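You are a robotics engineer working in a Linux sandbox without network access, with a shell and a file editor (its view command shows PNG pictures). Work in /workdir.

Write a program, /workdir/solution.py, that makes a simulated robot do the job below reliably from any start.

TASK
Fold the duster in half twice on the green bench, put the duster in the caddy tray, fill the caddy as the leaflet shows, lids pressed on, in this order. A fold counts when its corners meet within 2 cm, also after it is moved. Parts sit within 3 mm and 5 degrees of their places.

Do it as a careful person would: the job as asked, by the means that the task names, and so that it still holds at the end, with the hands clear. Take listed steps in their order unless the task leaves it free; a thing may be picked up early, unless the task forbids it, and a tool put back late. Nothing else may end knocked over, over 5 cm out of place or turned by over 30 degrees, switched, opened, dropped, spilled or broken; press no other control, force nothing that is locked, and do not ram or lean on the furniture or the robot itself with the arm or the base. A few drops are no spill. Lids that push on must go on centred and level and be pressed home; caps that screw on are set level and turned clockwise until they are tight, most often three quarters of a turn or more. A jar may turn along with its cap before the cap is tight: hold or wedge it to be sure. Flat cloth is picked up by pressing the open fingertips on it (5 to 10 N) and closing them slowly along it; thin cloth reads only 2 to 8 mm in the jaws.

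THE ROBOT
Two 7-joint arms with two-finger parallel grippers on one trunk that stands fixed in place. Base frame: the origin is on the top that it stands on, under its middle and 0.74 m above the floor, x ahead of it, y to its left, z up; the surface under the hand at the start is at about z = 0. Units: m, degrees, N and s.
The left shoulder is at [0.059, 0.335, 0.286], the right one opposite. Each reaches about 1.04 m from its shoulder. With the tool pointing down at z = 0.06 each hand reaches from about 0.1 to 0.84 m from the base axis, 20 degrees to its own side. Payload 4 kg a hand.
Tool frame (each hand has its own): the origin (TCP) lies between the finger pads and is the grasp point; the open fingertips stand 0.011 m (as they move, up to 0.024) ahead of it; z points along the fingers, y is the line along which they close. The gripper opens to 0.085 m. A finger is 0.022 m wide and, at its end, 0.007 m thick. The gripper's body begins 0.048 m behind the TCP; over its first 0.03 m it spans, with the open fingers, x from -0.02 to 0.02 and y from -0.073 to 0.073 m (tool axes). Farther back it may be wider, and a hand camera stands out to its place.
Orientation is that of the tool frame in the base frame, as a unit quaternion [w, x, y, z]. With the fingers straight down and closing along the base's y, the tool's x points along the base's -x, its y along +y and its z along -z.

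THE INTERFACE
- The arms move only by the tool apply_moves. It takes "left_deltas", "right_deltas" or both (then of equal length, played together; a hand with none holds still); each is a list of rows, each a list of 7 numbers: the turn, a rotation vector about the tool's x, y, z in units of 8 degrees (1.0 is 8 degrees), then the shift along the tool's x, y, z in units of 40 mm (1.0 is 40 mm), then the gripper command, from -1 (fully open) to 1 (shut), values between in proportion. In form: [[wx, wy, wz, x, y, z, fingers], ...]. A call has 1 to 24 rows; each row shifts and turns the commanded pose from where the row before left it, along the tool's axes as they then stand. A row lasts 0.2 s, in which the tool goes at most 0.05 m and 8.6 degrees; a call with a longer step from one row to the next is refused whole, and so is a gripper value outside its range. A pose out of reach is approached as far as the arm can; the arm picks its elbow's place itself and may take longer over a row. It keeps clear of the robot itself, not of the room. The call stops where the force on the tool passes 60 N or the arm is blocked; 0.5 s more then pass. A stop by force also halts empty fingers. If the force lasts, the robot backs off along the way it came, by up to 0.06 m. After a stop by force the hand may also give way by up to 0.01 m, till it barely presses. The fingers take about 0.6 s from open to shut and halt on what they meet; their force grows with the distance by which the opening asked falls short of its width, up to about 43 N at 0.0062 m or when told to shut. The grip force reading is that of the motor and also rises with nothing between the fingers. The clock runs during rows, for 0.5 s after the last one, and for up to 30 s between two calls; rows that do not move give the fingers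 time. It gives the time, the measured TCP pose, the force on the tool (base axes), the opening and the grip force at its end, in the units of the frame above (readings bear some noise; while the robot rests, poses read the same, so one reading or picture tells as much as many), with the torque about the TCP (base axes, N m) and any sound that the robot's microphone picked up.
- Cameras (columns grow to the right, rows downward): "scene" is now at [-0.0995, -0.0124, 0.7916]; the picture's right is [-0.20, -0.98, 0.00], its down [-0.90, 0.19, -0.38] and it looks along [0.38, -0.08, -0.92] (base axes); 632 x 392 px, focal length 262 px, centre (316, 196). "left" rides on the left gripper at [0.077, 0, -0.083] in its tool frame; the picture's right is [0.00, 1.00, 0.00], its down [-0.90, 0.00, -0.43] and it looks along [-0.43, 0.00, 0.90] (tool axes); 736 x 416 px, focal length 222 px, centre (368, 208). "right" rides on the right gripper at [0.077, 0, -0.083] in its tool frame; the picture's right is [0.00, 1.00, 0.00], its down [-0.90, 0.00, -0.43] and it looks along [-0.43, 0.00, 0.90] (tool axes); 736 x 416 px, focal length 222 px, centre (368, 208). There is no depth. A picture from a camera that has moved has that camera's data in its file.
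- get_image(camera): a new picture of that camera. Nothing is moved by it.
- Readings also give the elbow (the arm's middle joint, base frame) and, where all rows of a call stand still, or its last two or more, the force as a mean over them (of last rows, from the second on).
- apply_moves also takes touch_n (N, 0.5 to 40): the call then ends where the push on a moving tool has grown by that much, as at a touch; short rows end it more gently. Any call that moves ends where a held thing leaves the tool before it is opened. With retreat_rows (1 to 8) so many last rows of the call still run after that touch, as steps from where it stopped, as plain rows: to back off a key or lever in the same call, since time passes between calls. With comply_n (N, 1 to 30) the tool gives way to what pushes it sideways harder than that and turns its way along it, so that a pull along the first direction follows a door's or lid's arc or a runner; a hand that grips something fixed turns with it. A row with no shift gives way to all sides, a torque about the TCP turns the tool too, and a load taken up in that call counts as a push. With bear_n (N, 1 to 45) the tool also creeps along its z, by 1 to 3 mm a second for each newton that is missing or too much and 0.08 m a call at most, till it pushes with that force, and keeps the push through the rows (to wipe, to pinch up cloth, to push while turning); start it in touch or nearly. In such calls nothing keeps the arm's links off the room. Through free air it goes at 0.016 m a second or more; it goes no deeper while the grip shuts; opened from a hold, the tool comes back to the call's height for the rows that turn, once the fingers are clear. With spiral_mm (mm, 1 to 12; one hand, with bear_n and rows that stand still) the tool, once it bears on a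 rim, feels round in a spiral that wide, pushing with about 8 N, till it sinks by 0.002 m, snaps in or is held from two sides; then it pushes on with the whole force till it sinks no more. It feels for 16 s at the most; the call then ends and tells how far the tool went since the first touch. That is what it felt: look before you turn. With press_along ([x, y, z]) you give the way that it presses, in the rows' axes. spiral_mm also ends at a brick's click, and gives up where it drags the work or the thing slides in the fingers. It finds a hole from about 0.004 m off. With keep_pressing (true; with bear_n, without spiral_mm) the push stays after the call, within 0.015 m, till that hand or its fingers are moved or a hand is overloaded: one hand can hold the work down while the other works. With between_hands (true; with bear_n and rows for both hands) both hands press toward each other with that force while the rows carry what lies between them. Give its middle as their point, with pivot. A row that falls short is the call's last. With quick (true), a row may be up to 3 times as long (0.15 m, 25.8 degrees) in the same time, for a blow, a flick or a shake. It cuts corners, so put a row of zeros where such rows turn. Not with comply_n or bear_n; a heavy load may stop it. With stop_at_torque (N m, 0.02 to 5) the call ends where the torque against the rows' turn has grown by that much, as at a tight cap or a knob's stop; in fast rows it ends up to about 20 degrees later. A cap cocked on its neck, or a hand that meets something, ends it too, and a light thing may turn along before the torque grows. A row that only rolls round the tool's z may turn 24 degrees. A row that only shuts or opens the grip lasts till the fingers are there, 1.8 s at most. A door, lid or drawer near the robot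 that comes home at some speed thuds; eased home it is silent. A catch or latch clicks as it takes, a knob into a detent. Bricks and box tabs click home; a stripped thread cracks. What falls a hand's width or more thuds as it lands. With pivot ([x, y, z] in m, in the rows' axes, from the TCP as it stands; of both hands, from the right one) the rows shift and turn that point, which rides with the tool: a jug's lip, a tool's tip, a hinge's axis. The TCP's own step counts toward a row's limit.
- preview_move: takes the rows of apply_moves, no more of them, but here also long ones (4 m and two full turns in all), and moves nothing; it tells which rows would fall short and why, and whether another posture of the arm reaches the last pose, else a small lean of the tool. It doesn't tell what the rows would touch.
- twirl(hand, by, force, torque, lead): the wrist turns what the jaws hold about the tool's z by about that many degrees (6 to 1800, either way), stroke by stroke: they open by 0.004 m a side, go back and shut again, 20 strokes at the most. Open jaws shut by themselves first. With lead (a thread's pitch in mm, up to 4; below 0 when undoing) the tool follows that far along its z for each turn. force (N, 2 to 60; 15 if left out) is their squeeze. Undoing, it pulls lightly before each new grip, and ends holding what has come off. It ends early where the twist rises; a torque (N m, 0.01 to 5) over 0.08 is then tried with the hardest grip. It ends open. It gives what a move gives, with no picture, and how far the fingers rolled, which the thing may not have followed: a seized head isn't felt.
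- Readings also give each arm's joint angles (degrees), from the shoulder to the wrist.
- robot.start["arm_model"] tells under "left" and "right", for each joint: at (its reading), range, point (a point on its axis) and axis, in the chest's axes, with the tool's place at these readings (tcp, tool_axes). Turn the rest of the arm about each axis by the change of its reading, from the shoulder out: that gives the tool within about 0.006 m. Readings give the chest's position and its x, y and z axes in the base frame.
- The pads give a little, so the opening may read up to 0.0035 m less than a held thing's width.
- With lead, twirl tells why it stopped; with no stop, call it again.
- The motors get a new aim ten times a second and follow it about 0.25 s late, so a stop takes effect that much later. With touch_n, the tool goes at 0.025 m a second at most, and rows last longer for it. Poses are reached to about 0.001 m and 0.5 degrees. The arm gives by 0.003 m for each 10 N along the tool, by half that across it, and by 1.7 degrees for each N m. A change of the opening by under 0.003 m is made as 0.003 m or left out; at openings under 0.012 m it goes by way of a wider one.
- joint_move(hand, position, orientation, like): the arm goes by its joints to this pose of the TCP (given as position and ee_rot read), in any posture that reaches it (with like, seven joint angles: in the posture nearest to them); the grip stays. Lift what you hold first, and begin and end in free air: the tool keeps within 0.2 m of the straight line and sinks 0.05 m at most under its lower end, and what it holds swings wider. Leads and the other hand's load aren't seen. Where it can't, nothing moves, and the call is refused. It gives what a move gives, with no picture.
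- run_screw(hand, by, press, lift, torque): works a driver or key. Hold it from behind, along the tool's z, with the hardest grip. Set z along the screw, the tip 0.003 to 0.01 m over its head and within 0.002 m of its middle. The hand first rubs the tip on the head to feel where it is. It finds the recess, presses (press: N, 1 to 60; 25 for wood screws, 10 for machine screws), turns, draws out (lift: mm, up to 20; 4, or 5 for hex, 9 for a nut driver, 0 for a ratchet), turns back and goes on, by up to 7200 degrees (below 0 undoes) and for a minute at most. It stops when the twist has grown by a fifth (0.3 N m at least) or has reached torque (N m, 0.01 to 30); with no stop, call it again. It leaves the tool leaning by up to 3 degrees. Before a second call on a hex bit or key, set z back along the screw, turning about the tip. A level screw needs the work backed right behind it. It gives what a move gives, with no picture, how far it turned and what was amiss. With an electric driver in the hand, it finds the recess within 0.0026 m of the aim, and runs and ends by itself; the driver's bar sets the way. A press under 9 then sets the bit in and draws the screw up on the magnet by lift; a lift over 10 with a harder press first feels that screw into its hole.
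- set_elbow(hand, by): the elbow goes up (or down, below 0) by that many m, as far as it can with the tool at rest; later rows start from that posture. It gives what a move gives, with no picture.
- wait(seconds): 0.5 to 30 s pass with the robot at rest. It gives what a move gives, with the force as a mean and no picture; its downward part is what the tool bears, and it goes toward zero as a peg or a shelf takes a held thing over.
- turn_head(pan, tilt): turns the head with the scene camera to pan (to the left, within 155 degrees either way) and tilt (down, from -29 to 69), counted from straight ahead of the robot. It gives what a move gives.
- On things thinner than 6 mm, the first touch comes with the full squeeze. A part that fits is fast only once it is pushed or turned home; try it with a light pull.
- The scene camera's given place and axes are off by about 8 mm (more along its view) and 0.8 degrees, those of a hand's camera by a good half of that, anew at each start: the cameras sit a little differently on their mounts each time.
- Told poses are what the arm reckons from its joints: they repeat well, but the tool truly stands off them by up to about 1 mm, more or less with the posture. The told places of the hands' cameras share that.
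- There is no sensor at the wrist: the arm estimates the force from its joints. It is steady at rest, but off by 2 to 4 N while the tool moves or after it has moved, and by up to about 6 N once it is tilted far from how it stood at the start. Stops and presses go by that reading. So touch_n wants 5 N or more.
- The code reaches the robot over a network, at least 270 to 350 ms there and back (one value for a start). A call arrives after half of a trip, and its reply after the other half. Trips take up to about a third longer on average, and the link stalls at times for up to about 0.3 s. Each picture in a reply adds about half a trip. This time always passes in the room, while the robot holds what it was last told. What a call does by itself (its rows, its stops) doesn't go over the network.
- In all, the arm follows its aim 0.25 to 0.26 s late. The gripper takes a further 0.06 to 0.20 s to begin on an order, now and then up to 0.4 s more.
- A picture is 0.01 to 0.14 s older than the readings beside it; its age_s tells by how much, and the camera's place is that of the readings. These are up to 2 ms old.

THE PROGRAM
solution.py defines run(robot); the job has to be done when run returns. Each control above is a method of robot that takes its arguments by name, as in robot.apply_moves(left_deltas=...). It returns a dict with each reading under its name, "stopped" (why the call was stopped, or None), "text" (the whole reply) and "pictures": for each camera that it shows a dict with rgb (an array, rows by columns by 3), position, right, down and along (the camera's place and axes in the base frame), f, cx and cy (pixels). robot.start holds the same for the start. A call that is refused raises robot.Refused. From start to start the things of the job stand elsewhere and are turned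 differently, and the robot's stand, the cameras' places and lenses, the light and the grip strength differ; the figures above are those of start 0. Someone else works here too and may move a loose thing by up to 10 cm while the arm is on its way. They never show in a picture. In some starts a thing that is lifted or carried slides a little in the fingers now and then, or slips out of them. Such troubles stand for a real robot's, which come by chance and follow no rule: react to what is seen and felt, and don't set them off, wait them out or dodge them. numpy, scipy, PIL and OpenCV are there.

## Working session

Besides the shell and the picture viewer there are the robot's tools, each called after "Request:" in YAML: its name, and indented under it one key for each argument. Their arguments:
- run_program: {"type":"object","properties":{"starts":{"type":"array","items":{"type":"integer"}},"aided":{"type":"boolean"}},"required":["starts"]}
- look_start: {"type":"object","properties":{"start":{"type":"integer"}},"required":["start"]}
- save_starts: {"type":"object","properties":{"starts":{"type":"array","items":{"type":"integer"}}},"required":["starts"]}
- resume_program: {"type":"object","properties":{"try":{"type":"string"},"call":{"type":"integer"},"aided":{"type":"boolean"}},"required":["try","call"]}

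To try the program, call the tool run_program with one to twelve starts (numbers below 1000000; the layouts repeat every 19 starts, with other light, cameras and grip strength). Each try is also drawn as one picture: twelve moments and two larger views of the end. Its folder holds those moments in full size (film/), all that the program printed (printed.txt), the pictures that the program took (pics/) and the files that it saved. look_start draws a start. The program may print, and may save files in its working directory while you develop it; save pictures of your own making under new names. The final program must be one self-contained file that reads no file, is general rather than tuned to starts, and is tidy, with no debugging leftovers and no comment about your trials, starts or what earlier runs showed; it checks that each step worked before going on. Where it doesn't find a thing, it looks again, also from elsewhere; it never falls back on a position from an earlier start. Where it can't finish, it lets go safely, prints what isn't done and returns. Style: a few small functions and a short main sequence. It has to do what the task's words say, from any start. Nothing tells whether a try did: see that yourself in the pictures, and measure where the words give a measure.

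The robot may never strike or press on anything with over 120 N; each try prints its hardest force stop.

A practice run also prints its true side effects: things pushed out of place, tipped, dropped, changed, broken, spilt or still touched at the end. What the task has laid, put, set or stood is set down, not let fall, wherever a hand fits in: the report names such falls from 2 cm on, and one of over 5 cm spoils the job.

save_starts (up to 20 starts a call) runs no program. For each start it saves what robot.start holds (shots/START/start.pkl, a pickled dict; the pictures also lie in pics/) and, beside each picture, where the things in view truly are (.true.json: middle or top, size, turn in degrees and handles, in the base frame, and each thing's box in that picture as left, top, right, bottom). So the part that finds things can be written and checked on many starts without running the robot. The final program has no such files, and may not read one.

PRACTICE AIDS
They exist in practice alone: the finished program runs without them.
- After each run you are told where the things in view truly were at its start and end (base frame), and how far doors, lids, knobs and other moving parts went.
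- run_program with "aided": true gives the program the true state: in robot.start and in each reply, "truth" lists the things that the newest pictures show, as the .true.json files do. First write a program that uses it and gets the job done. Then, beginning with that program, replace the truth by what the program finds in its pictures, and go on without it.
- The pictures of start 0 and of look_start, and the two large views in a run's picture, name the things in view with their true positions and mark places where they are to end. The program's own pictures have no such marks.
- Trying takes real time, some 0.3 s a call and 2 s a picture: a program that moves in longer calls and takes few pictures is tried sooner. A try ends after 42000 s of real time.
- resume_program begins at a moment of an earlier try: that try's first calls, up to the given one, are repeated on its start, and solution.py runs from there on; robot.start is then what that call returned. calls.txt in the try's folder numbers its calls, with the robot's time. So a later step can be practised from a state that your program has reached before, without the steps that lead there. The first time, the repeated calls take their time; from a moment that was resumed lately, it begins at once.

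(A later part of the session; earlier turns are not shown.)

```bash
cd /workdir && sed -i '/^def print/d' dev/exp15.py && dev/build.sh dev/notes.py dev/exp15.py && cat dev/notes.py && cat dev/dry.sh && sed -n 1,400p src/30_rig.py
```

```text
DUPLICATES ['shake', 'advance', 'run']
STARTS={0: [0.4246, 0.1769, 0.2967], 1: [0.4418, 0.1262, 0.2593], 2: [0.4563, 0.056, 0.2677], 3: [0.4394, 0.1358, 0.2863], 4: [0.4511, 0.089, 0.2742], 5: [0.4522, 0.0832, 0.3067], 6: [0.3758, 0.0249, 0.2672], 7: [0.4154, 0.1979, 0.2984], 8: [0.3738, 0.0318, 0.3255], 9: [0.4453, 0.1134, 0.2506], 10: [0.5443, 0.2646, 0.2614], 11: [0.4461, 0.1124, 0.2299], 12: [0.5435, 0.009, 0.3041], 13: [0.4335, 0.1531, 0.2801], 14: [0.5361, 0.0898, 0.2304], 15: [0.3685, 0.0771, 0.3325], 16: [0.4225, 0.181, 0.3017], 17: [0.4461, 0.1124, 0.2301], 18: [0.5351, 0.0937, 0.2929]}
def which(rig): return min(STARTS,key=lambda s:norm(np.subtract(STARTS[s],rig.robot.start['left_position'])))
def mm(a): return str(np.round(np.array(a)*1000).astype(int).tolist()).replace(', ',',')
def tc(rig):
    t=true_things(rig,'duster') if rig.robot.truth else None
    return (np.array(t[0]['own_corners']),t[0]) if t else (None,None)
def cnote(rig,tag,hands,cam='left'):
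    if not rig.robot.truth: return
    rig.robot.get_image(camera=cam); C,t=tc(rig)
    if C is None: return
    log('   ',tag,rig.robot.n,[rig.width(h) for h in hands],mm(C-tips_of(rig,list(hands))[0]*[1,1,0]))
def vnote(rig,view):
    C,t=tc(rig); s=''; layers=view.layers
    if C is not None:
        D=norm(C[:,None]-C); s=f"open {t['lies_open']} "
        if layers==2: s+='GAP '+mm([np.sort(D[i])[1] for i in (1,3)])+' z'+mm(C[:,2])
        elif layers==4 or D.max()<.08: s+='GAP '+mm(D.max())+' '+mm(C-C[2]*[1,1,0])
        elif t['lies_open']>.8: s+='off '+mm([norm((C-q)[:,:2]).min() for q in view.quad])+' z'+mm(C[:,2])+' '+''.join('h' if c.hemmed else '-' for c in view.corners)
        else: s+=' '.join(f"{np.argmin(norm(C-c.point))}{'h' if c.hemmed else '-'}{norm(C-c.point).min()*1000:.0f}" for c in view.corners)
    log('VIEW',rig.robot.n,'t',round(rig.robot.t),'L',layers,mm(view.middle[:2]-[0,rig.room.board[1,3]]),*([mm(view.size),'bl',mm(view.blunt),'w',mm(view.waviness),'hem',mm(view.hem_depth())] if view.waviness<.03 else []),s)
def truth_of(rig,part,m):
    T=rig.robot.truth or []; T=T['things'] if isinstance(T,dict) else T
    T=[t for t in T if t['name'].split()[-1]==part.name.split()[-1] and t['name'].split()[0] in('small','polish','shine') and ('bottle' not in part.name or part.name in t['name'])]
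    return min(T,key=lambda t:norm(m-t['centre'])) if T else None
def note(rig,tag,part,frame,q,ref):
    m=part.middle(frame); T=truth_of(rig,part,m)
    log(' ',tag,rig.robot.n,'q',round(q,2),'d',((m-part.middle(ref))*1000).round(1),'ang',round(angle_between(frame[:3,2],ref[:3,2]),1),*(['true-est',((T['centre']-m)*1000).round(1),'tilt',T['tilt']] if T else []))
#!/bin/bash
cd /workdir; (python3 dev/t_dry.py ${1:-0 1 3 4 5 2} > /tmp/a.txt 2>&1 & python3 dev/t_dry.py ${2:-6 7 8 9 10 11} > /tmp/b.txt 2>&1; wait; cat /tmp/a.txt /tmp/b.txt | grep -vE "HERE|frame [0-9]|TRY" | cut -c1-700)
class Rig:
    """The robot with what it knows of its surroundings: it plans, moves and looks."""

    def __init__(self, robot):
        self.robot, self.state = robot, robot.start
        self.arms = {h: Arm(robot.start["arm_model"][h], robot.start["chest position"]) for h in HANDS}
        self.opening = dict.fromkeys(HANDS, FULL_OPEN)      # the opening last asked for
        self.mount = {}                                     # corrections before and after a camera's told place
        self.white = {}                                     # each camera's white balance
        self.room, self.parts, self.heard = None, [], []

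    def tool(self, hand):
        w, x, y, z = self.state[hand + "_ee_rot"]
        return pose(self.state[hand + "_position"], Rotation.from_quat([x, y, z, w]).as_matrix())

    def joints(self, hand):
        return np.radians(self.state[hand + "_joint angles"])

    def width(self, hand):
        return self.state[hand + "_grip_width"]

    def force(self, hand):
        return np.array(self.state[hand + "_wrist_force"])

    # planning

    def body(self, hand, q):
        tool, points, _ = self.arms[hand].forward(q)
        return arm_balls(points[:, [1, 3, 5]], tool, hand_balls(self.opening[hand]))

    def gaps(self, centres, radii, ignore=()):
        """Smallest gap from sets of balls to the room and the loose things."""
        distances = [self.room.distance(centres)]
        for part in self.parts:
            if part.frame is not None and part not in ignore:
                distances.append(part.shape.solids[0].distance(apply(inv(part.frame), centres)))
        return (np.min(distances, axis=0) - radii).min(axis=-1)

    def own_gaps(self, centres, radii):
        """Smallest gap from an arm to both shoulder columns and to itself."""
        columns = np.array([self.arms[h].points[1] - Z * z for h in HANDS for z in np.arange(0, 0.29, 0.04)])
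        return np.minimum(ball_gap(centres[:, 11:], radii[11:], columns, np.full(len(columns), 0.056)),
                          ball_gap(centres[:, 21:], radii[21:], centres[:, :7], np.full(7, 0.055)))

    def clearance(self, hand, q, ignore=()):
        """Smallest gap to the room, the loose things and the robot itself, per posture. Parts or hands may be ignored."""
        centres, radii = self.body(hand, q)
        gaps, other = [self.gaps(centres, radii, ignore), self.own_gaps(centres, radii)], HANDS[hand == "left"]
        if other not in ignore:
            gaps.append(ball_gap(centres, radii + 0.01, *self.body(other, self.joints(other)[None])))
        return np.min(gaps, axis=0)

    def stances(self, holds, square):
        """Poses for a series of holds, each of which gives per hand the place of the shut fingertips, yaw, lean and roll.

        As far as reach and room demand, a hand leans and rolls further, by the same all through; a square hand only leans.
        Also gives the worst shortfall, in metres."""
        hands, shut = list(holds[0]), hand_balls(0.02)[hand_balls(0.02)[:, 2] < -0.015]

        def poses(extra):
            return [np.array([pose(tip, downward(yaw, lean + more[0], roll + more[1])) @ pose(-Z * fingertip(0))
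                              for tip, yaw, lean, roll in (hold[hand] for hold in holds)])
                    for hand, more in zip(hands, extra.reshape(-1, 2) * [1, not square])]

        def shortfalls(extra):
            bodies, short = [], []
            for hand, tools in zip(hands, poses(extra)):
                joints = self.arms[hand].elbow_up(tools)
                centres, radii = arm_balls(joints, tools, shut)
                span = norm(joints[:, 2] - joints[:, 0])
                short += [span - 0.68, 0.31 - span, 0.012 - (self.room.distance(centres) - radii).min(axis=1)]
                bodies += [centres, radii]
            return np.maximum(short + ([0.03 - ball_gap(*bodies)] if len(hands) > 1 else []), 0).ravel()

        extra = optimize.least_squares(lambda x: np.r_[x, 5000 * shortfalls(x)], np.zeros(2 * len(hands)), max_nfev=40).x
        return [dict(zip(hands, frames)) for frames in zip(*poses(extra))], shortfalls(extra).max()

    def follow(self, hand, q, rows, gap, ignore=()):
        """Trace rows from each posture; gives the postures on the way and the joint slack (below 0: no good)."""
        arm, trace, fine = self.arms[hand], [q], np.ones(len(q), bool)
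        for frame in rows[1:]:
            q = q.copy()
            if fine.any():
                q[fine], fine[fine] = arm.solve(frame, q[fine], 6)
            fine &= np.abs(q - trace[-1]).max(axis=1) < 0.45
            trace.append(q)
        trace, ramp = np.stack(trace, axis=1), 0.003 * (np.arange(len(rows)) - 2)
        slack = np.where(fine, arm.slack(trace[:, 1:]).min(axis=1), -1)
        for i in np.flatnonzero(slack > 0):
            gaps = self.clearance(hand, trace[i], ignore)
            if (gaps < np.minimum(gap, np.minimum(gaps[0] + ramp, max(gaps[-1], 0.007) + ramp[::-1]))).any():
                slack[i] = -1
        return trace, slack

    def traces(self, hand, rows, ignore=()):
        """The ways in which the arm can play these rows, best first, and their merits."""
        arm, q = self.arms[hand], self.arms[hand].postures(rows[0])
        q = q[(arm.slack(q) > 0) & (self.clearance(hand, q, ignore) > 0.002)] if len(q) else q
        if len(q) == 0:
            return q[:, None], []
        trace, slack = self.follow(hand, q, rows, -0.002, ignore)
        elbows = arm.forward(trace.reshape(-1, 7))[1][:, 3].reshape(len(q), -1, 3)
        merit = (np.minimum(slack, 20) + 40 * elbows[:, 0, 2] + 400 * self.room.distance(elbows).min(axis=1).clip(max=0.125)
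                 - 3 * np.abs(q - self.joints(hand)).max(axis=1))
        order = [i for i in np.argsort(-merit) if slack[i] > 0]
        return trace[order], merit[order]

    def way(self, hand, frames, ignore=()):
        """A clear way to the first pose, in a posture from which straight moves lead through the others, or None.

        It has three parts: straight legs, postures to swing through, and straight legs again."""
        here, q, work = self.tool(hand), self.joints(hand)[None], rough_rows(frames)[0]
        for top in (0, 0.1, 0.135, 0.17, 0.22):
            legs = [raised(here, top), raised(frames[0], top), frames[0]]
            trace, slack = self.follow(hand, q, rough_rows([here, *legs])[0], 0.012)
            if slack[0] > 0 and self.follow(hand, trace[:, -1], work, -0.002, ignore)[1][0] > 2:
                return legs, [], []
        for start, end in ((0.15, 0.15), (0.15, 0), (0, 0.15), (0.25, 0.15)):
            trace, slack = self.follow(hand, q, rough_rows([here, raised(here, start)])[0], 0.012)
            goals = self.traces(hand, rough_rows([raised(frames[0], end), *frames])[0], ignore)[0][:, 0]
            if (slack[0] > 0 or start == 0) and (swings := self.swing_route(hand, trace[0, -1], goals)):
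                return [raised(here, start)], swings, [raised(frames[0], end), frames[0]]
        return None

    def paired_postures(self, paths):
        """Postures from which both arms can play their paths together without meeting."""
        options = [self.traces(h, rows, ignore=HANDS) for h, rows in zip(HANDS, rough_rows(*(paths[h] for h in HANDS)))]
        bodies = [[self.body(h, trace[::2]) for trace in traces[:20]] for h, (traces, _) in zip(HANDS, options)]
        best, chosen = -np.inf, None
        for (i, left), (j, right) in itertools.product(*map(enumerate, bodies)):
            merit = options[0][1][i] + options[1][1][j]
            if merit + 30 > best and (gap := ball_gap(*left, *right).min()) > 0.012 and merit + min(500 * gap, 30) > best:
                best, chosen = merit + min(500 * gap, 30), {"left": options[0][0][i, 0], "right": options[1][0][j, 0]}
        return chosen

    def swing_route(self, hand, q, goals):
        """Postures, joined by clear joint moves, that lead from one to any of the goal postures."""
        if len(goals) == 0:
            return None
        arm, rng = self.arms[hand], np.random.default_rng(1)
        gaps = [self.clearance(hand, p[None])[0] for p in (q, goals[0])]

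        def clear(a, b, margin):
            path = np.linspace(a, b, 3 + int(np.abs(b - a).max() / 0.06))
            away = np.minimum(np.abs(path - q).max(axis=1), np.abs(path[:, None] - np.array(goals)).max(axis=2).min(axis=1))
            return (self.clearance(hand, path) > np.minimum(margin, min(gaps) - 0.004 + 0.1 * away)).all()

        for goal in goals[:8]:
            if clear(q, goal, 0.025):
                return [goal]
        for margin, attempt in itertools.product((0.025, 0.008), range(0, 400, 2)):
            goal = goals[attempt // 2 % min(4, len(goals))]
            middle = (q + goal) / 2 + np.radians([0, -15, 0, -10, 0, 0, 0])
            vias = [np.clip(middle + side * (goal - q) + rng.normal(0, 0.15 + attempt / 500, 7), arm.low + 0.2, arm.high - 0.2)
                    for side in ([0] if attempt < 100 else [-0.4, 0.4])]
            if all(clear(a, b, margin) for a, b in zip([q, *vias], [*vias, goal])):
                return [*vias, goal]
        return None

    # moving

    def command(self, hand):
        return 1 - 2 * self.opening[hand] / FULL_OPEN

    def play(self, rows, **options):
        """Run rows, and make sure that nothing cut them short but a touch or a seat that they felt for."""
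        for first in range(0, len(next(iter(rows.values()))), 24):
            self.state = self.robot.apply_moves(
                **{h + "_deltas": np.asarray(r, float)[first:first + 24].tolist() for h, r in rows.items()}, **options)
            self.heard.append(str(self.state.get("heard")))
            stop = self.state["stopped"] or next((f"{k}: {v}" for k, v in self.state.items() if "out of reach" in k), None)
            if stop and ("as much as was asked" in stop or "it sank" in stop):
                return True
            if stop:
                raise (Slipped if "left the tool" in stop else Trouble)(stop)
        return False

    def glide(self, paths, speed=0.15, spin=30, **options):
        """Move hands together along straight legs, starting and ending gently. Tells whether a touch ended it."""
        frames = spaced([np.array([self.tool(h), *p]) for h, p in paths.items()], speed, spin, ease="touch_n" not in options)
        rows = {}
        for hand, path in zip(paths, frames):
            steps = inv(path[:-1]) @ path[1:]
            rows[hand] = np.c_[Rotation.from_matrix(steps[:, :3, :3]).as_rotvec(degrees=True) / 8, steps[:, :3, 3] / 0.04,
                               np.full(len(steps), self.command(hand))]
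        return self.play(rows, **options)

    def jaws(self, openings, rows=1, **options):
        """Bring the fingers to these openings, spread over so many rows."""
        moves = {}
        for hand, opening in openings.items():
            before = 1 - 2 * min(self.width(hand), FULL_OPEN) / FULL_OPEN
            self.opening[hand] = opening
            moves[hand] = np.c_[np.zeros((rows, 6)), np.linspace(before, self.command(hand), rows + 1)[1:].clip(-1, 1)]
        self.play(moves, **options)

    def swing(self, hand, goal):
        """Go to a posture by the joints, in pieces short enough to stay near the straight line."""
        q = self.joints(hand)
        tools = self.arms[hand].forward(np.linspace(q, goal, 15))[0]
        line = np.linspace(tools[0, :3, 3], tools[-1, :3, 3], 15)
        if norm(tools[:, :3, 3] - line).max() > 0.14 or tools[:, 2, 3].min() < line[:, 2].min() - 0.035:
            self.swing(hand, (q + goal) / 2)
            return self.swing(hand, goal)
        x, y, z, w = Rotation.from_matrix(tools[-1, :3, :3]).as_quat().tolist()
        try:
            self.state = self.robot.joint_move(hand=hand, position=tools[-1, :3, 3].tolist(), orientation=[w, x, y, z],
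                                               like=np.degrees(goal).tolist())
        except self.robot.Refused as refusal:
            raise Trouble(f"joint move refused: {refusal}") from None
        if self.state["stopped"]:
            raise Trouble(self.state["stopped"])

    def go(self, hand, way):
        before, swings, after = way
        if len(before) and np.abs(np.array(before) - self.tool(hand)).max() > 0.002:
            self.glide({hand: before}, 0.2, 40)
        for q in swings:
            self.swing(hand, q)
        if len(after):
            self.glide({hand: after}, 0.2, 40)

    def travel(self, hand, *frames, ignore=()):
        """Go through free air to the first pose, ready to go on through the others."""
        if not (way := self.way(hand, frames, ignore)):
            raise NoRoom(f"the {hand} arm has no clear way to {frames[0][:3, 3].round(2)}")
        self.go(hand, way)

    def line_up(self, paths):
        """Bring one hand or both to the start of their paths."""
        if len(paths) == 1:
            return self.travel(*paths, *next(iter(paths.values())))
        goals = self.paired_postures(paths)
        for hand in HANDS:
            if not goals or not (swings := self.swing_route(hand, self.joints(hand), [goals[hand]])):
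                raise NoRoom("the arms cannot work together there")
            self.go(hand, ([], swings, paths[hand][:1]))

    def settle(self, hand, frame, within=0.0005):
        """Take out what is left of the error after a move."""
        for _ in range(3):
            error = inv(self.tool(hand)) @ frame
            if norm(error[:3, 3]) < within and Rotation.from_matrix(error[:3, :3]).magnitude() < 12 * within:
                return
            self.glide({hand: [frame]}, 0.05, 15)
```

Request:
run_program:
  starts: [69,88,92,94,107,111,113,126]
  aided: true

```text
start 69: the program ran to its end; ended at 442 s after 198 calls; force stops 0; side effects: none; picture: runs/032_start69/film.png
truly, at the start (base frame, m): duster middle [0.398, 0.289, 0.018], its own corners [[0.33, 0.22, 0.01], [0.308, 0.315, 0.005], [0.453, 0.268, 0.025], [0.455, 0.212, 0.001]], 21% lying open; green bench top [0.375, -0.185, 0.0], turned 90.0 degrees; caddy tray top [0.415, -0.128, 0.018], turned 90.0 degrees; small cleaner bottle middle [0.499, -0.549, 0.015], turned -180.0 degrees; small cream bottle middle [0.346, -0.538, 0.015], turned 178.0 degrees; polish tin middle [0.25, -0.06, 0.026], turned -90.0 degrees; polish tin middle [0.25, -0.145, 0.026], turned -90.0 degrees; shine brush middle [0.237, -0.427, 0.028], turned -90.0 degrees; polish knob middle [0.409, -0.53, 0.014], turned 6.0 degrees; polish lid middle [0.218, -0.314, 0.017], turned 170.0 degrees; polish lid middle [0.219, -0.219, 0.017], turned 100.0 degrees; care caddy middle [0.415, -0.207, 0.026], turned -90.0 degrees; caddy board middle [0.365, -0.255, 0.006], turned -90.0 degrees; caddy leaflet middle [0.649, -0.196, 0.133], turned -88.0 degrees
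truly, at the end (base frame, m): duster middle [0.46, 0.262, 0.016], its own corners [[0.398, 0.206, 0.001], [0.494, 0.222, 0.016], [0.505, 0.201, 0.001], [0.34, 0.276, 0.002]], 32% lying open; green bench top [0.375, -0.185, 0.0], turned 90.0 degrees; caddy tray top [0.415, -0.128, 0.018], turned 90.0 degrees; small oil bottle middle [0.221, -0.546, 0.015], turned 180.0 degrees; small cleaner bottle middle [0.499, -0.549, 0.015], turned -180.0 degrees; small cream bottle middle [0.346, -0.538, 0.015], turned 178.0 degrees; polish tin middle [0.25, -0.06, 0.026], turned -90.0 degrees; polish tin middle [0.25, -0.145, 0.026], turned -90.0 degrees; shine brush middle [0.237, -0.427, 0.028], turned -90.0 degrees; polish knob middle [0.409, -0.53, 0.014], turned 6.0 degrees; polish lid middle [0.218, -0.314, 0.017], turned 170.0 degrees; polish lid middle [0.219, -0.219, 0.017], turned 100.0 degrees; care caddy middle [0.415, -0.207, 0.026], turned -90.0 degrees; caddy board middle [0.365, -0.255, 0.006], turned -90.0 degrees; caddy leaflet middle [0.649, -0.196, 0.133], turned -88.0 degrees; leather coin purse middle [0.405, 0.496, 0.008], turned -4.0 degrees
truly, parts that move: brown mailer right inner wall turns from 90 (shut) to 0 (open) degrees: 0 at the start, 0 to 0 on the way, 0 at the end; brown mailer right lid wing turns from 90 (shut) to 0 (open) degrees: 0 at the start, 0 to 0 on the way, 0 at the end

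start 88: the program ran to its end; ended at 322 s after 155 calls; force stops 0; side effects: none; picture: runs/032_start88/film.png
truly, at the start (base frame, m): duster middle [0.398, 0.289, 0.018], its own corners [[0.33, 0.22, 0.01], [0.308, 0.315, 0.005], [0.453, 0.268, 0.025], [0.455, 0.212, 0.001]], 21% lying open; green bench top [0.375, -0.185, 0.0], turned 90.0 degrees; caddy tray top [0.415, -0.128, 0.018], turned 90.0 degrees; small oil bottle middle [0.221, -0.546, 0.015], turned 180.0 degrees; small cleaner bottle middle [0.499, -0.549, 0.015], turned -180.0 degrees; small cream bottle middle [0.346, -0.538, 0.015], turned 178.0 degrees; polish tin middle [0.25, -0.06, 0.026], turned -90.0 degrees; polish tin middle [0.25, -0.145, 0.026], turned -90.0 degrees; shine brush middle [0.237, -0.427, 0.028], turned -90.0 degrees; polish knob middle [0.409, -0.53, 0.014], turned 6.0 degrees; polish lid middle [0.218, -0.314, 0.017], turned 170.0 degrees; polish lid middle [0.219, -0.219, 0.017], turned 100.0 degrees; care caddy middle [0.415, -0.207, 0.026], turned -90.0 degrees; caddy board middle [0.365, -0.255, 0.006], turned -90.0 degrees; caddy leaflet middle [0.649, -0.196, 0.133], turned -88.0 degrees
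truly, at the end (base frame, m): duster middle [0.498, 0.128, 0.011], its own corners [[0.437, 0.004, 0.005], [0.486, 0.23, 0.001], [0.591, 0.229, 0.001], [0.492, -0.001, 0.001]], 30% lying open; green bench top [0.375, -0.185, 0.0], turned 90.0 degrees; caddy tray top [0.415, -0.128, 0.018], turned 90.0 degrees; small oil bottle middle [0.221, -0.546, 0.015], turned 180.0 degrees; small cleaner bottle middle [0.499, -0.549, 0.015], turned -180.0 degrees; small cream bottle middle [0.346, -0.538, 0.015], turned 178.0 degrees; polish tin middle [0.25, -0.06, 0.026], turned -90.0 degrees; polish tin middle [0.25, -0.145, 0.026], turned -90.0 degrees; shine brush middle [0.237, -0.427, 0.028], turned -90.0 degrees; polish knob middle [0.409, -0.53, 0.014], turned 6.0 degrees; polish lid middle [0.218, -0.314, 0.017], turned 170.0 degrees; polish lid middle [0.219, -0.219, 0.017], turned 100.0 degrees; care caddy middle [0.415, -0.207, 0.026], turned -90.0 degrees; caddy board middle [0.365, -0.255, 0.006], turned -90.0 degrees; caddy leaflet middle [0.649, -0.196, 0.133], turned -88.0 degrees; leather coin purse middle [0.405, 0.496, 0.008], turned -4.0 degrees
truly, parts that move: brown mailer right inner wall turns from 90 (shut) to 0 (open) degrees: 0 at the start, 0 to 0 on the way, 0 at the end
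duster: stopped in row 3 (right hand): the arm was blocked; the commanded pose is now the measured one; trying again
duster: the fingers closed on nothing; trying again

start 92: the program ran to its end; ended at 366 s after 180 calls; force stops 0; side effects: none; picture: runs/032_start92/film.png
truly, at the start (base frame, m): duster middle [0.372, 0.397, 0.021], its own corners [[0.32, 0.367, 0.001], [0.292, 0.436, 0.003], [0.402, 0.368, 0.029], [0.413, 0.305, 0.001]], 20% lying open; green bench top [0.375, -0.085, 0.0], turned 90.0 degrees; caddy tray top [0.415, -0.028, 0.018], turned 90.0 degrees; small oil bottle middle [0.309, -0.325, 0.053], turned 101.0 degrees; small cleaner bottle middle [0.486, -0.442, 0.015], turned -179.0 degrees; small cream bottle middle [0.36, -0.345, 0.053], turned -90.0 degrees; polish tin middle [0.196, 0.053, 0.023], turned 125.0 degrees; polish tin middle [0.25, -0.045, 0.026], turned -90.0 degrees; shine brush middle [0.206, -0.399, 0.025], turned 26.0 degrees; polish knob middle [0.363, -0.438, 0.014], turned -10.0 degrees; polish lid middle [0.25, -0.217, 0.017], turned 90.0 degrees; polish lid middle [0.226, -0.139, 0.017], turned -116.0 degrees; care caddy middle [0.415, -0.107, 0.026], turned -90.0 degrees; caddy board middle [0.365, -0.155, 0.006], turned -90.0 degrees; caddy leaflet middle [0.663, -0.095, 0.133], turned -87.0 degrees
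truly, at the end (base frame, m): duster middle [0.423, 0.407, 0.008], its own corners [[0.528, 0.346, 0.001], [0.538, 0.314, 0.001], [0.297, 0.475, 0.002], [0.346, 0.527, 0.001]], 37% lying open; green bench top [0.375, -0.085, 0.0], turned 90.0 degrees; caddy tray top [0.415, -0.028, 0.018], turned 90.0 degrees; small oil bottle middle [0.309, -0.325, 0.053], turned 101.0 degrees; small cleaner bottle middle [0.486, -0.442, 0.015], turned -179.0 degrees; small cream bottle middle [0.36, -0.345, 0.053], turned -90.0 degrees; polish tin middle [0.196, 0.053, 0.023], turned 125.0 degrees; polish tin middle [0.25, -0.045, 0.026], turned -90.0 degrees; shine brush middle [0.206, -0.399, 0.025], turned 26.0 degrees; polish knob middle [0.363, -0.438, 0.014], turned -10.0 degrees; polish lid middle [0.25, -0.217, 0.017], turned 90.0 degrees; polish lid middle [0.226, -0.139, 0.017], turned -116.0 degrees; care caddy middle [0.415, -0.107, 0.026], turned -90.0 degrees; caddy board middle [0.365, -0.155, 0.006], turned -90.0 degrees; caddy leaflet middle [0.667, -0.095, 0.133], turned -88.0 degrees; leather coin purse middle [0.405, 0.596, 0.008], turned -4.0 degrees
truly, parts that move: brown mailer right inner wall turns from 90 (shut) to 0 (open) degrees: 0 at the start, 0 to 0 on the way, 0 at the end; brown mailer right lid wing turns from 90 (shut) to 0 (open) degrees: 0 at the start, 0 to 0 on the way, 0 at the end
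duster: stopped in row 2 (right hand): the arm was blocked; the commanded pose is now the measured one; trying again

start 94: the program ran to its end; ended at 322 s after 154 calls; force stops 0; side effects: none; picture: runs/032_start94/film.png
truly, at the start (base frame, m): duster middle [0.341, 0.354, 0.02], its own corners [[0.29, 0.325, 0.001], [0.259, 0.388, 0.008], [0.353, 0.327, 0.05], [0.395, 0.26, 0.001]], 20% lying open; green bench top [0.375, -0.135, 0.0], turned 90.0 degrees; caddy tray top [0.415, -0.078, 0.018], turned 90.0 degrees; small oil bottle middle [0.391, -0.481, 0.015], turned 0.0 degrees; small cleaner bottle middle [0.509, -0.429, 0.053], turned -2.0 degrees; small cream bottle middle [0.413, -0.37, 0.053], turned 23.0 degrees; polish tin middle [0.219, -0.016, 0.026], turned 172.0 degrees; polish tin middle [0.211, -0.095, 0.026], turned 57.0 degrees; shine brush middle [0.2, -0.347, 0.027], turned -177.0 degrees; polish knob middle [0.297, -0.395, 0.035], turned -90.0 degrees; polish lid middle [0.25, -0.267, 0.017], turned 90.0 degrees; polish lid middle [0.207, -0.188, 0.017], turned 166.0 degrees; caddy leaflet middle [0.671, -0.203, 0.133], turned -87.0 degrees; care caddy middle [0.415, -0.157, 0.026], turned -90.0 degrees; caddy board middle [0.365, -0.205, 0.006], turned -90.0 degrees
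truly, at the end (base frame, m): duster middle [0.436, 0.349, 0.01], its own corners [[0.598, 0.354, 0.001], [0.52, 0.245, 0.002], [0.33, 0.214, 0.018], [0.405, 0.374, 0.001]], 45% lying open; green bench top [0.375, -0.135, 0.0], turned 90.0 degrees; caddy tray top [0.415, -0.078, 0.018], turned 90.0 degrees; small oil bottle middle [0.391, -0.481, 0.015], turned 0.0 degrees; small cleaner bottle middle [0.509, -0.429, 0.053], turned -2.0 degrees; small cream bottle middle [0.413, -0.37, 0.053], turned 23.0 degrees; polish tin middle [0.219, -0.016, 0.026], turned 172.0 degrees; polish tin middle [0.211, -0.095, 0.026], turned 57.0 degrees; shine brush middle [0.2, -0.347, 0.027], turned -177.0 degrees; polish knob middle [0.297, -0.395, 0.035], turned -90.0 degrees; polish lid middle [0.25, -0.267, 0.017], turned 90.0 degrees; polish lid middle [0.207, -0.188, 0.017], turned 166.0 degrees; care caddy middle [0.415, -0.157, 0.026], turned -90.0 degrees; caddy board middle [0.365, -0.205, 0.006], turned -90.0 degrees; caddy leaflet middle [0.671, -0.203, 0.133], turned -87.0 degrees; leather coin purse middle [0.405, 0.546, 0.008], turned -4.0 degrees
truly, parts that move: brown mailer right inner wall turns from 90 (shut) to 0 (open) degrees: 0 at the start, 0 to 0 on the way, 0 at the end; brown mailer right wall top turns from 90 (shut) to 0 (open) degrees: 0 at the start, 0 to 0 on the way, 0 at the end; brown mailer right lid wing turns from 90 (shut) to 0 (open) degrees: 0 at the start, 0 to 0 on the way, 0 at the end

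start 107: the program ran to its end; ended at 426 s after 200 calls; force stops 0; side effects: none; picture: runs/032_start107/film.png
truly, at the start (base frame, m): duster middle [0.398, 0.289, 0.018], its own corners [[0.33, 0.22, 0.01], [0.308, 0.315, 0.005], [0.453, 0.268, 0.025], [0.455, 0.212, 0.001]], 21% lying open; green bench top [0.375, -0.185, 0.0], turned 90.0 degrees; caddy tray top [0.415, -0.128, 0.018], turned 90.0 degrees; small oil bottle middle [0.221, -0.546, 0.015], turned 180.0 degrees; small cleaner bottle middle [0.499, -0.549, 0.015], turned -180.0 degrees; small cream bottle middle [0.346, -0.538, 0.015], turned 178.0 degrees; polish tin middle [0.25, -0.06, 0.026], turned -90.0 degrees; polish tin middle [0.25, -0.145, 0.026], turned -90.0 degrees; shine brush middle [0.237, -0.427, 0.028], turned -90.0 degrees; polish knob middle [0.409, -0.53, 0.014], turned 6.0 degrees; polish lid middle [0.218, -0.314, 0.017], turned 170.0 degrees; polish lid middle [0.219, -0.219, 0.017], turned 100.0 degrees; care caddy middle [0.415, -0.207, 0.026], turned -90.0 degrees; caddy board middle [0.365, -0.255, 0.006], turned -90.0 degrees; caddy leaflet middle [0.649, -0.196, 0.133], turned -88.0 degrees
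truly, at the end (base frame, m): duster middle [0.456, 0.271, 0.007], its own corners [[0.572, 0.138, 0.001], [0.346, 0.151, 0.009], [0.435, 0.428, 0.001], [0.522, 0.39, 0.002]], 60% lying open; green bench top [0.375, -0.185, 0.0], turned 90.0 degrees; caddy tray top [0.415, -0.128, 0.018], turned 90.0 degrees; small oil bottle middle [0.221, -0.546, 0.015], turned 180.0 degrees; small cleaner bottle middle [0.499, -0.549, 0.015], turned -180.0 degrees; small cream bottle middle [0.346, -0.538, 0.015], turned 178.0 degrees; polish tin middle [0.25, -0.06, 0.026], turned -90.0 degrees; polish tin middle [0.25, -0.145, 0.026], turned -90.0 degrees; shine brush middle [0.237, -0.427, 0.028], turned -90.0 degrees; polish knob middle [0.409, -0.53, 0.014], turned 6.0 degrees; polish lid middle [0.218, -0.314, 0.017], turned 170.0 degrees; polish lid middle [0.219, -0.219, 0.017], turned 100.0 degrees; care caddy middle [0.415, -0.207, 0.026], turned -90.0 degrees; caddy board middle [0.365, -0.255, 0.006], turned -90.0 degrees; caddy leaflet middle [0.649, -0.196, 0.133], turned -88.0 degrees; leather coin purse middle [0.405, 0.496, 0.008], turned -4.0 degrees
truly, parts that move: brown mailer right inner wall turns from 90 (shut) to 0 (open) degrees: 0 at the start, 0 to 0 on the way, 0 at the end; brown mailer right lid wing turns from 90 (shut) to 0 (open) degrees: 0 at the start, 0 to 0 on the way, 0 at the end
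duster: the duster is not in view; trying again

start 111: the program ran to its end; ended at 373 s after 178 calls; force stops 0; side effects: none; picture: runs/032_start111/film.png
truly, at the start (base frame, m): duster middle [0.372, 0.397, 0.021], its own corners [[0.32, 0.367, 0.001], [0.292, 0.436, 0.003], [0.402, 0.367, 0.029], [0.413, 0.305, 0.001]], 20% lying open; green bench top [0.375, -0.085, 0.0], turned 90.0 degrees; caddy tray top [0.415, -0.028, 0.018], turned 90.0 degrees; small oil bottle middle [0.309, -0.325, 0.053], turned 101.0 degrees; small cleaner bottle middle [0.486, -0.442, 0.015], turned -179.0 degrees; small cream bottle middle [0.36, -0.345, 0.053], turned -90.0 degrees; polish tin middle [0.196, 0.053, 0.023], turned 125.0 degrees; polish tin middle [0.25, -0.045, 0.026], turned -90.0 degrees; shine brush middle [0.206, -0.399, 0.025], turned 26.0 degrees; polish knob middle [0.363, -0.439, 0.014], turned -10.0 degrees; polish lid middle [0.25, -0.217, 0.017], turned 90.0 degrees; polish lid middle [0.226, -0.139, 0.017], turned -116.0 degrees; care caddy middle [0.415, -0.107, 0.026], turned -90.0 degrees; caddy board middle [0.365, -0.155, 0.006], turned -90.0 degrees; caddy leaflet middle [0.663, -0.096, 0.133], turned -87.0 degrees
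truly, at the end (base frame, m): duster middle [0.5, 0.355, 0.003], its own corners [[0.553, 0.2, 0.002], [0.415, 0.222, 0.001], [0.462, 0.509, 0.001], [0.661, 0.459, 0.007]], 76% lying open; green bench top [0.375, -0.085, 0.0], turned 90.0 degrees; caddy tray top [0.415, -0.028, 0.018], turned 90.0 degrees; small oil bottle middle [0.309, -0.325, 0.053], turned 101.0 degrees; small cleaner bottle middle [0.486, -0.442, 0.015], turned -179.0 degrees; small cream bottle middle [0.36, -0.345, 0.053], turned -90.0 degrees; polish tin middle [0.196, 0.053, 0.023], turned 125.0 degrees; polish tin middle [0.25, -0.045, 0.026], turned -90.0 degrees; shine brush middle [0.206, -0.399, 0.025], turned 26.0 degrees; polish knob middle [0.363, -0.439, 0.014], turned -10.0 degrees; polish lid middle [0.25, -0.217, 0.017], turned 90.0 degrees; polish lid middle [0.226, -0.139, 0.017], turned -116.0 degrees; care caddy middle [0.415, -0.107, 0.026], turned -90.0 degrees; caddy board middle [0.365, -0.155, 0.006], turned -90.0 degrees; caddy leaflet middle [0.667, -0.095, 0.133], turned -88.0 degrees; leather coin purse middle [0.405, 0.596, 0.008], turned -4.0 degrees
truly, parts that move: brown mailer right inner wall turns from 90 (shut) to 0 (open) degrees: 0 at the start, 0 to 0 on the way, 0 at the end
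duster: stopped in row 6 (right hand): the arm was blocked; the commanded pose is now the measured one; trying again

start 113: the program ran to its end; ended at 408 s after 191 calls; force stops 0; side effects: none; picture: runs/032_start113/film.png
truly, at the start (base frame, m): duster middle [0.341, 0.354, 0.02], its own corners [[0.29, 0.325, 0.001], [0.259, 0.388, 0.008], [0.353, 0.327, 0.05], [0.395, 0.26, 0.001]], 20% lying open; green bench top [0.375, -0.135, 0.0], turned 90.0 degrees; caddy tray top [0.415, -0.078, 0.018], turned 90.0 degrees; small oil bottle middle [0.391, -0.481, 0.015], turned 0.0 degrees; small cleaner bottle middle [0.509, -0.429, 0.053], turned -2.0 degrees; small cream bottle middle [0.413, -0.37, 0.053], turned 23.0 degrees; polish tin middle [0.219, -0.016, 0.026], turned 172.0 degrees; polish tin middle [0.211, -0.095, 0.026], turned 57.0 degrees; shine brush middle [0.2, -0.347, 0.027], turned -177.0 degrees; polish knob middle [0.297, -0.395, 0.035], turned -90.0 degrees; polish lid middle [0.25, -0.267, 0.017], turned 90.0 degrees; polish lid middle [0.207, -0.188, 0.017], turned 166.0 degrees; care caddy middle [0.415, -0.157, 0.026], turned -90.0 degrees; caddy board middle [0.365, -0.205, 0.006], turned -90.0 degrees; caddy leaflet middle [0.671, -0.203, 0.133], turned -87.0 degrees
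truly, at the end (base frame, m): duster middle [0.44, 0.312, 0.003], its own corners [[0.574, 0.173, 0.001], [0.319, 0.181, 0.001], [0.31, 0.463, 0.001], [0.549, 0.446, 0.001]], 84% lying open; green bench top [0.375, -0.135, 0.0], turned 90.0 degrees; caddy tray top [0.415, -0.078, 0.018], turned 90.0 degrees; small oil bottle middle [0.391, -0.481, 0.015], turned 0.0 degrees; small cleaner bottle middle [0.509, -0.429, 0.053], turned -2.0 degrees; small cream bottle middle [0.413, -0.37, 0.053], turned 23.0 degrees; polish tin middle [0.219, -0.016, 0.026], turned 172.0 degrees; polish tin middle [0.211, -0.095, 0.026], turned 57.0 degrees; shine brush middle [0.2, -0.347, 0.027], turned -177.0 degrees; polish knob middle [0.297, -0.395, 0.035], turned -90.0 degrees; polish lid middle [0.25, -0.267, 0.017], turned 90.0 degrees; polish lid middle [0.207, -0.188, 0.017], turned 166.0 degrees; care caddy middle [0.415, -0.157, 0.026], turned -90.0 degrees; caddy board middle [0.365, -0.205, 0.006], turned -90.0 degrees; caddy leaflet middle [0.671, -0.203, 0.133], turned -87.0 degrees; leather coin purse middle [0.405, 0.546, 0.008], turned -4.0 degrees
truly, parts that move: brown mailer right inner wall turns from 90 (shut) to 0 (open) degrees: 0 at the start, 0 to 0 on the way, 0 at the end; brown mailer right outer wall turns from 90 (shut) to 0 (open) degrees: -0 at the start, -0 to -0 on the way, -0 at the end; brown mailer right lid wing turns from 90 (shut) to 0 (open) degrees: 0 at the start, 0 to 0 on the way, 0 at the end; brown mailer right wall top turns from 90 (shut) to 0 (open) degrees: 0 at the start, 0 to 0 on the way, 0 at the end

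start 126: the program ran to its end; ended at 314 s after 156 calls; force stops 0; side effects: none; picture: runs/032_start126/film.png
truly, at the start (base frame, m): duster middle [0.398, 0.289, 0.018], its own corners [[0.33, 0.22, 0.01], [0.308, 0.315, 0.005], [0.453, 0.268, 0.025], [0.455, 0.212, 0.001]], 21% lying open; green bench top [0.375, -0.185, 0.0], turned 90.0 degrees; caddy tray top [0.415, -0.128, 0.018], turned 90.0 degrees; small oil bottle middle [0.221, -0.546, 0.015], turned 180.0 degrees; small cleaner bottle middle [0.499, -0.549, 0.015], turned -180.0 degrees; small cream bottle middle [0.346, -0.538, 0.015], turned 178.0 degrees; polish tin middle [0.25, -0.06, 0.026], turned -90.0 degrees; polish tin middle [0.25, -0.145, 0.026], turned -90.0 degrees; shine brush middle [0.237, -0.427, 0.028], turned -90.0 degrees; polish knob middle [0.409, -0.53, 0.014], turned 6.0 degrees; polish lid middle [0.218, -0.314, 0.017], turned 170.0 degrees; polish lid middle [0.219, -0.219, 0.017], turned 100.0 degrees; care caddy middle [0.415, -0.207, 0.026], turned -90.0 degrees; caddy board middle [0.365, -0.255, 0.006], turned -90.0 degrees; caddy leaflet middle [0.649, -0.196, 0.133], turned -88.0 degrees
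truly, at the end (base frame, m): duster middle [0.377, 0.115, 0.012], its own corners [[0.449, 0.15, 0.001], [0.277, 0.094, 0.001], [0.379, 0.063, 0.002], [0.473, 0.132, 0.001]], 29% lying open; green bench top [0.375, -0.185, 0.0], turned 90.0 degrees; caddy tray top [0.415, -0.128, 0.018], turned 90.0 degrees; small oil bottle middle [0.221, -0.546, 0.015], turned 180.0 degrees; small cleaner bottle middle [0.499, -0.549, 0.015], turned -180.0 degrees; small cream bottle middle [0.346, -0.538, 0.015], turned 178.0 degrees; polish tin middle [0.25, -0.06, 0.026], turned -90.0 degrees; polish tin middle [0.25, -0.145, 0.026], turned -90.0 degrees; shine brush middle [0.237, -0.427, 0.028], turned -90.0 degrees; polish knob middle [0.409, -0.53, 0.014], turned 6.0 degrees; polish lid middle [0.218, -0.314, 0.017], turned 170.0 degrees; polish lid middle [0.219, -0.219, 0.017], turned 100.0 degrees; care caddy middle [0.415, -0.207, 0.026], turned -90.0 degrees; caddy board middle [0.365, -0.255, 0.006], turned -90.0 degrees; caddy leaflet middle [0.649, -0.196, 0.133], turned -88.0 degrees; balm tin middle [0.275, 0.496, 0.008], turned -85.0 degrees
truly, parts that move: brown mailer right inner wall turns from 90 (shut) to 0 (open) degrees: 0 at the start, 0 to 0 on the way, 0 at the end
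duster: stopped in row 2 (right hand): the arm was blocked; the commanded pose is now the measured one; trying again
```

```bash
cd /workdir; for s in 69 88 107 126 92 111 94 113; do echo == $s; grep -hE "SHAKE|VIEW|TROUBLE|ACT|drag" runs/032_start$s/log.txt | cut -c9-150; done
```

```text
== 69
VIEW 31 t 80 L None [398,492] [31,182,198,151] bl [2,2,45,15] w 19 hem 51 open 0.21 3-2 2-33 2-114
  drag [457,420] [650,350]
VIEW 46 t 105 L None [506,428] [221,182,212,261] bl [1,29,1,21] w 20 hem 33 open 0.45 0h4 3h1 1-26
ACT na
  drag [423,332] [280,230]
VIEW 62 t 133 L None [372,331] [260,136,232,262] bl [14,19,3,8] w 19 hem 32 open 0.51 0h3 2-65 3h1 1-30
ACT S+[24,24]
SHAKE 3 [1, 2] w230 z[54,104] -> [1, 2] w235 z[52,101] [0.0024, 0.0024]
VIEW 94 t 208 L None [419,443] [293,237,214,273] bl [21,24,10,12] w 21 hem 19 open 0.74 0h2 3h2 2h3
ACT S+[44,108]
SHAKE 0 [1, 2] w263 z[72,108] -> [1, 2] w266 z[73,107] [0.0028, 0.0108]
VIEW 123 t 273 L None [422,444] [293,213,247,224] bl [16,14,9,9] w 23 hem 7 open 0.69 0h1 3-32 3h1 2h4
ACT S+[32,108]
SHAKE 1 [1, 2] w277 z[133,115] -> [1, 2] w282 z[133,114] [0.0032, 0.0104]
VIEW 153 t 338 L None [444,460] [306,174,263,183] bl [18,11,11,7] w 28 hem 11 open 0.59 0-37 0h1 3h4 2h4
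ACT S+[52,52]
SHAKE 2 [1, 2] w282 z[172,117] -> [1, 2] w284 z[170,117] [0.0028, 0.0036]
VIEW 182 t 402 L None [454,465] [296,193,278,149] bl [18,5,23,3] w 11 hem 4 open 0.56 0-48 3-35 2h3
ACT H[24]
VIEW 198 t 442 L None [459,463] [172,176,197,177] bl [12,26,28,19] w 21 hem 4 open 0.32 2-82
== 88
VIEW 31 t 78 L None [399,493] [31,186,201,151] bl [2,1,47,15] w 20 hem 50 open 0.21 3-1 2-34 2-115
  drag [455,420] [650,350]
VIEW 45 t 102 L None [507,427] [220,183,209,259] bl [1,28,1,20] w 20 hem 37 open 0.45 0h2 2-69 3h2 1-26
ACT na
  drag [423,331] [280,230]
VIEW 61 t 130 L None [372,329] [260,130,238,263] bl [14,19,1,10] w 20 hem 37 open 0.5 0h2 2-68 3h1 1-29
ACT na
ACT s19-[27,23]
TROUBLE stopped in row 3 (right hand): the arm was blocked; the commanded pose is now the measured one
VIEW 95 t 216 L None [646,483] [249,108,231,84] bl [4,16,2,0] w 16 hem 42 open 0.26 0-45 3-21
  drag [599,365] [420,230]
VIEW 110 t 240 L None [488,335] [267,120,228,75] bl [1,20,2,2] w 21 hem 33 open 0.28 0-46 0-13 3-18 2-10
  drag [578,420] [650,560]
VIEW 125 t 266 L None [575,472] [251,119,242,61] bl [5,11,5,6] w 20 hem 34 open 0.28 0-47 3-19 1-24
TROUBLE the fingers closed on nothing
VIEW 140 t 295 L None [574,466] [256,120,233,81] bl [11,15,1,0] w 18 hem 30 open 0.29 0-38 3-29 1-25
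  drag [489,368] [420,230]
VIEW 155 t 322 L None [495,331] [266,127,235,81] bl [3,20,1,4] w 21 hem 28 open 0.3 0-34 3-29 1-28
== 107
VIEW 33 t 83 L None [399,492] [31,183,198,151] bl [2,2,44,16] w 19 hem 52 open 0.21 3-2 2-34 2-115
  drag [456,420] [650,350]
VIEW 48 t 107 L None [506,428] [219,181,212,262] bl [1,28,1,22] w 20 hem 36 open 0.45 0h3 3h3 1-28
ACT na
  drag [422,333] [280,230]
VIEW 64 t 134 L None [371,329] [261,135,235,260] bl [13,21,2,8] w 19 hem 37 open 0.51 0h3 3h1 1-30
ACT S+[28,24]
SHAKE 0 [1, 2] w192 z[57,103] -> [1, 2] w206 z[57,102] [0.0024, 0.0024]
VIEW 95 t 199 L None [422,442] [230,215,235,275] bl [14,7,12,14] w 20 hem 19 open 0.67 0h3 3h3
TROUBLE the duster is not in view
VIEW 111 t 228 L None [423,442] [231,214,235,276] bl [15,7,11,14] w 20 hem 19 open 0.67 0h2 3h3
ACT S+[28,32]
SHAKE 1 [1, 2] w184 z[91,119] -> [1, 2] w271 z[90,119] [0.0024, 0.0032]
VIEW 140 t 292 L None [431,451] [300,200,232,236] bl [7,21,16,10] w 16 hem 20 open 0.65 1-25 0h3 3h4 2-28
ACT S+[32,36]
SHAKE 2 [1, 2] w274 z[92,119] -> [1, 2] w258 z[90,114] [0.0032, 0.0032]
VIEW 170 t 361 L None [446,460] [302,115,275,267] bl [9,8,0,27] w 25 hem 14 open 0.62 1-28 0h2 3h2 2-29
ACT S+[124,84]
SHAKE 3 [1, 2] w276 z[80,162] -> [1, 2] w276 z[82,163] [0.004, 0.0032]
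VIEW 200 t 426 L None [447,464] [314,109,287,257] bl [5,16,4,26] w 21 hem 9 open 0.6 1-27 0h3 3-44 3-3 2-27
== 126
VIEW 30 t 68 L None [398,493] [29,187,202,151] bl [1,3,48,15] w 20 hem 52 open 0.21 3-1 2-33 2-115
  drag [456,420] [650,350]
VIEW 45 t 92 L None [506,428] [214,174,219,264] bl [1,26,1,25] w 21 hem 37 open 0.44 0h2 2-64 3h2 1-27
ACT na
  drag [422,335] [280,230]
VIEW 61 t 119 L None [373,327] [262,115,252,271] bl [16,20,5,14] w 21 hem 37 open 0.51 0h2 2-62 3h3 1-30
ACT na
ACT s19-[32,29]
TROUBLE stopped in row 2 (right hand): the arm was blocked; the commanded pose is now the measured one
VIEW 95 t 196 L None [637,476] [240,95,211,93] bl [2,12,14,7] w 11 hem 39 open 0.23 0-54 3-11 1-3
  drag [584,378] [420,230]
VIEW 110 t 220 L None [476,311] [234,74,227,97] bl [1,2,1,13] w 11 hem 7 open 0.23 0-52 3-12 2h8 1-1
  drag [545,402] [650,350]
VIEW 125 t 244 L None [551,306] [94,225,73,228] bl [9,5,0,5] w 22 hem 32 open 0.24 3-13 2h8 1-2 0-43
ACT H[19]
VIEW 141 t 287 L None [446,434] [204,195,144,263] bl [74,2,32,16] w 22 hem 4 open 0.27 1-77
  drag [311,417] [280,230]
VIEW 156 t 314 L None [382,323] [225,178,254,160] bl [55,7,49,15] w 21 hem 4 open 0.29 1-86 3-71 1-31
== 92
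VIEW 30 t 68 L None [372,498] [34,167,188,151] bl [2,1,28,12] w 17 hem 44 open 0.2 3-2 2-113
  drag [410,584] [650,560]
VIEW 45 t 94 L None [579,508] [99,211,199,179] bl [26,4,62,9] w 22 hem 36 open 0.24 0-20 0-55 3h3 2-87 1-28
  drag [569,423] [650,350]
VIEW 60 t 116 L None [600,461] [134,239,167,237] bl [0,18,32,7] w 22 hem 30 open 0.4 0-2 3h2 1-30
  drag [464,438] [280,230]
VIEW 75 t 144 L None [418,332] [310,267,178,237] bl [6,43,26,5] w 27 hem 29 open 0.67 0h2 3h3 2h3
ACT S+[40,24]
SHAKE 2 [1, 2] w279 z[66,199] -> [1, 2] w282 z[70,197] [0.0036, 0.0024]
VIEW 105 t 211 L None [441,411] open 0.6 0h2 3-2 2h2
ACT s19-[48,20]
SHAKE 3 [0, 3] w230 z[37,49] -> [0, 3] w233 z[34,48] [0.0024, 0.002]
VIEW 133 t 274 L None [455,390] [285,260,266,248] bl [11,0,5,5] w 21 hem 4 open 0.83 off [14,11,3,38] z[13,1,1,1] hhh
ACT S-[24,24]
TROUBLE stopped in row 2 (right hand): the arm was blocked; the commanded pose is now the measured one
VIEW 165 t 340 L None [649,439] open 0.36 0-43 3-83 3h2 2-35
  drag [579,561] [280,560]
VIEW 180 t 365 L None [415,518] [168,20,450,447] bl [6,11,29,145] w 15 hem 4 open 0.37 2-42 1-40 0-31 3-70 3h4
== 111
VIEW 32 t 76 L None [373,500] [30,170,192,151] bl [3,2,30,12] w 18 hem 45 open 0.2 3h2 2-115
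  drag [413,414] [650,350]
VIEW 47 t 101 L None [523,429] [164,269,145,251] bl [2,6,24,1] w 15 hem 23 open 0.46 0h3 3-67 3h2 3-30
ACT S+[14,32]
SHAKE 2 [1, 2] w281 z[170,170] -> [1, 2] w282 z[172,157] [0.0014, 0.0032]
VIEW 77 t 168 L None [468,392] [290,150,267,135] bl [11,4,17,0] w 17 hem 15 open 0.47 1h2 0-89 3-71 2h3
ACT S-[25,22]
SHAKE 3 [0, 3] w265 z[44,45] -> [0, 3] w273 z[44,45] [0.0025, 0.0022]
VIEW 105 t 229 L None [453,407] [295,239,290,232] bl [4,5,3,3] w 4 hem 5 open 0.81 off [6,12,4,4] z[1,2,1,12] hh-h
ACT S-[47,43]
TROUBLE stopped in row 6 (right hand): the arm was blocked; the commanded pose is now the measured one
VIEW 133 t 297 L None [625,434] [284,124,267,57] bl [4,16,12,2] w 16 hem 5 open 0.3 3-9 2-41
  drag [550,555] [280,560]
VIEW 148 t 323 L None [445,497] [299,245,280,186] bl [0,9,5,2] w 8 hem 4 open 0.72 2-45 1-42 0-27 3h7
ACT nh
  drag [451,319] [280,230]
VIEW 163 t 348 L None [359,376] [296,235,280,218] bl [3,4,4,1] w 7 hem 4 open 0.76 1-44 0-15 3-9 2-44
  drag [473,519] [650,560]
VIEW 178 t 373 L None [504,463] [296,238,280,213] bl [2,6,1,0] w 12 hem 4 open 0.76 1-45 0-29 3h5 2-45
== 94
VIEW 32 t 77 L None [342,503] [22,157,181,163] bl [5,2,14,16] w 21 hem 46 open 0.2 3-3 2-117
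  drag [384,587] [650,560]
VIEW 47 t 102 L None [587,500] [81,171,159,168] bl [9,11,11,0] w 27 hem 51 open 0.23 0-38 3-2 2-107 1-28
  drag [488,455] [420,230]
VIEW 62 t 131 L None [480,326] [186,165,124,175] bl [12,2,2,8] w 25 hem 63 open 0.31 0h3 3h3 2-107 2-122 1-29
  drag [564,403] [650,350]
VIEW 77 t 155 L None [564,304] [146,158,151,172] bl [7,1,4,2] w 26 hem 60 open 0.3 0-2 3h3 2-109 2-121 1-28
  drag [512,404] [650,560]
VIEW 92 t 180 L None [634,469] [165,182,165,148] bl [1,9,7,4] w 23 hem 69 open 0.32 3h3 2-125 1-28
ACT H[29]
VIEW 108 t 223 L None [445,419] [155,385,150,188] bl [7,55,30,6] w 25 hem 16 open 0.37 2h2
  drag [279,424] [260,350]
VIEW 123 t 246 L None [428,405] open 0.43 2h2
ACT s9-[19,32]
SHAKE 2 [1, 0] w145 z[138,41] -> [1, 0] w162 z[139,41] [0.0019, 0.0032]
VIEW 154 t 321 L None [435,497] open 0.45 2-17 1h3 0-61 3-76
== 113
VIEW 29 t 64 L None [343,502] [24,158,182,163] bl [5,2,14,16] w 21 hem 46 open 0.2 3h2 2-118
  drag [396,419] [650,350]
VIEW 43 t 89 L None [516,423] [164,165,199,283] bl [12,5,3,22] w 15 hem 37 open 0.4 0-25 2-52 3h3 1-28
  drag [414,360] [280,230]
VIEW 59 t 121 L None [374,313] [228,126,217,277] bl [18,7,1,14] w 15 hem 36 open 0.47 0-29 2-49 3h2 1-25
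  drag [304,449] [280,560]
VIEW 74 t 144 L None [334,414] [271,122,250,271] bl [13,23,1,13] w 15 hem 37 open 0.51 0h4 2-54 3h2 1-29
ACT S+[24,24]
SHAKE 2 [1, 2] w238 z[47,120] -> [1, 2] w258 z[49,125] [0.0024, 0.0021]
VIEW 104 t 213 L None [425,440] [254,208,243,268] bl [9,33,12,16] w 24 hem 23 open 0.68 1h3 0h2 3h2 3-38 2-22
ACT S+[24,24]
SHAKE 3 [1, 2] w271 z[73,96] -> [1, 2] w274 z[74,90] [0.0024, 0.0024]
VIEW 134 t 278 L None [425,446] [296,226,241,244] bl [7,22,10,10] w 19 hem 17 open 0.73 1h3 3h1
ACT s22-[59,24]
SHAKE 0 [0, 3] w281 z[43,57] -> [0, 3] w282 z[43,56] [0.0021, 0.0024]
VIEW 162 t 339 L None [446,475] [289,245,292,261] bl [12,1,4,5] w 5 hem 5 open 0.86 off [22,5,4,5] z[1,1,1,1] hh-
ACT S+[32,28]
SHAKE 1 [1, 2] w278 z[54,43] -> [1, 2] w281 z[53,43] [0.0024, 0.0028]
VIEW 191 t 408 L None [429,466] [298,227,288,271] bl [12,5,4,7] w 7 hem 6 open 0.84 off [22,4,16,7] z[1,1,1,1] hhh
```

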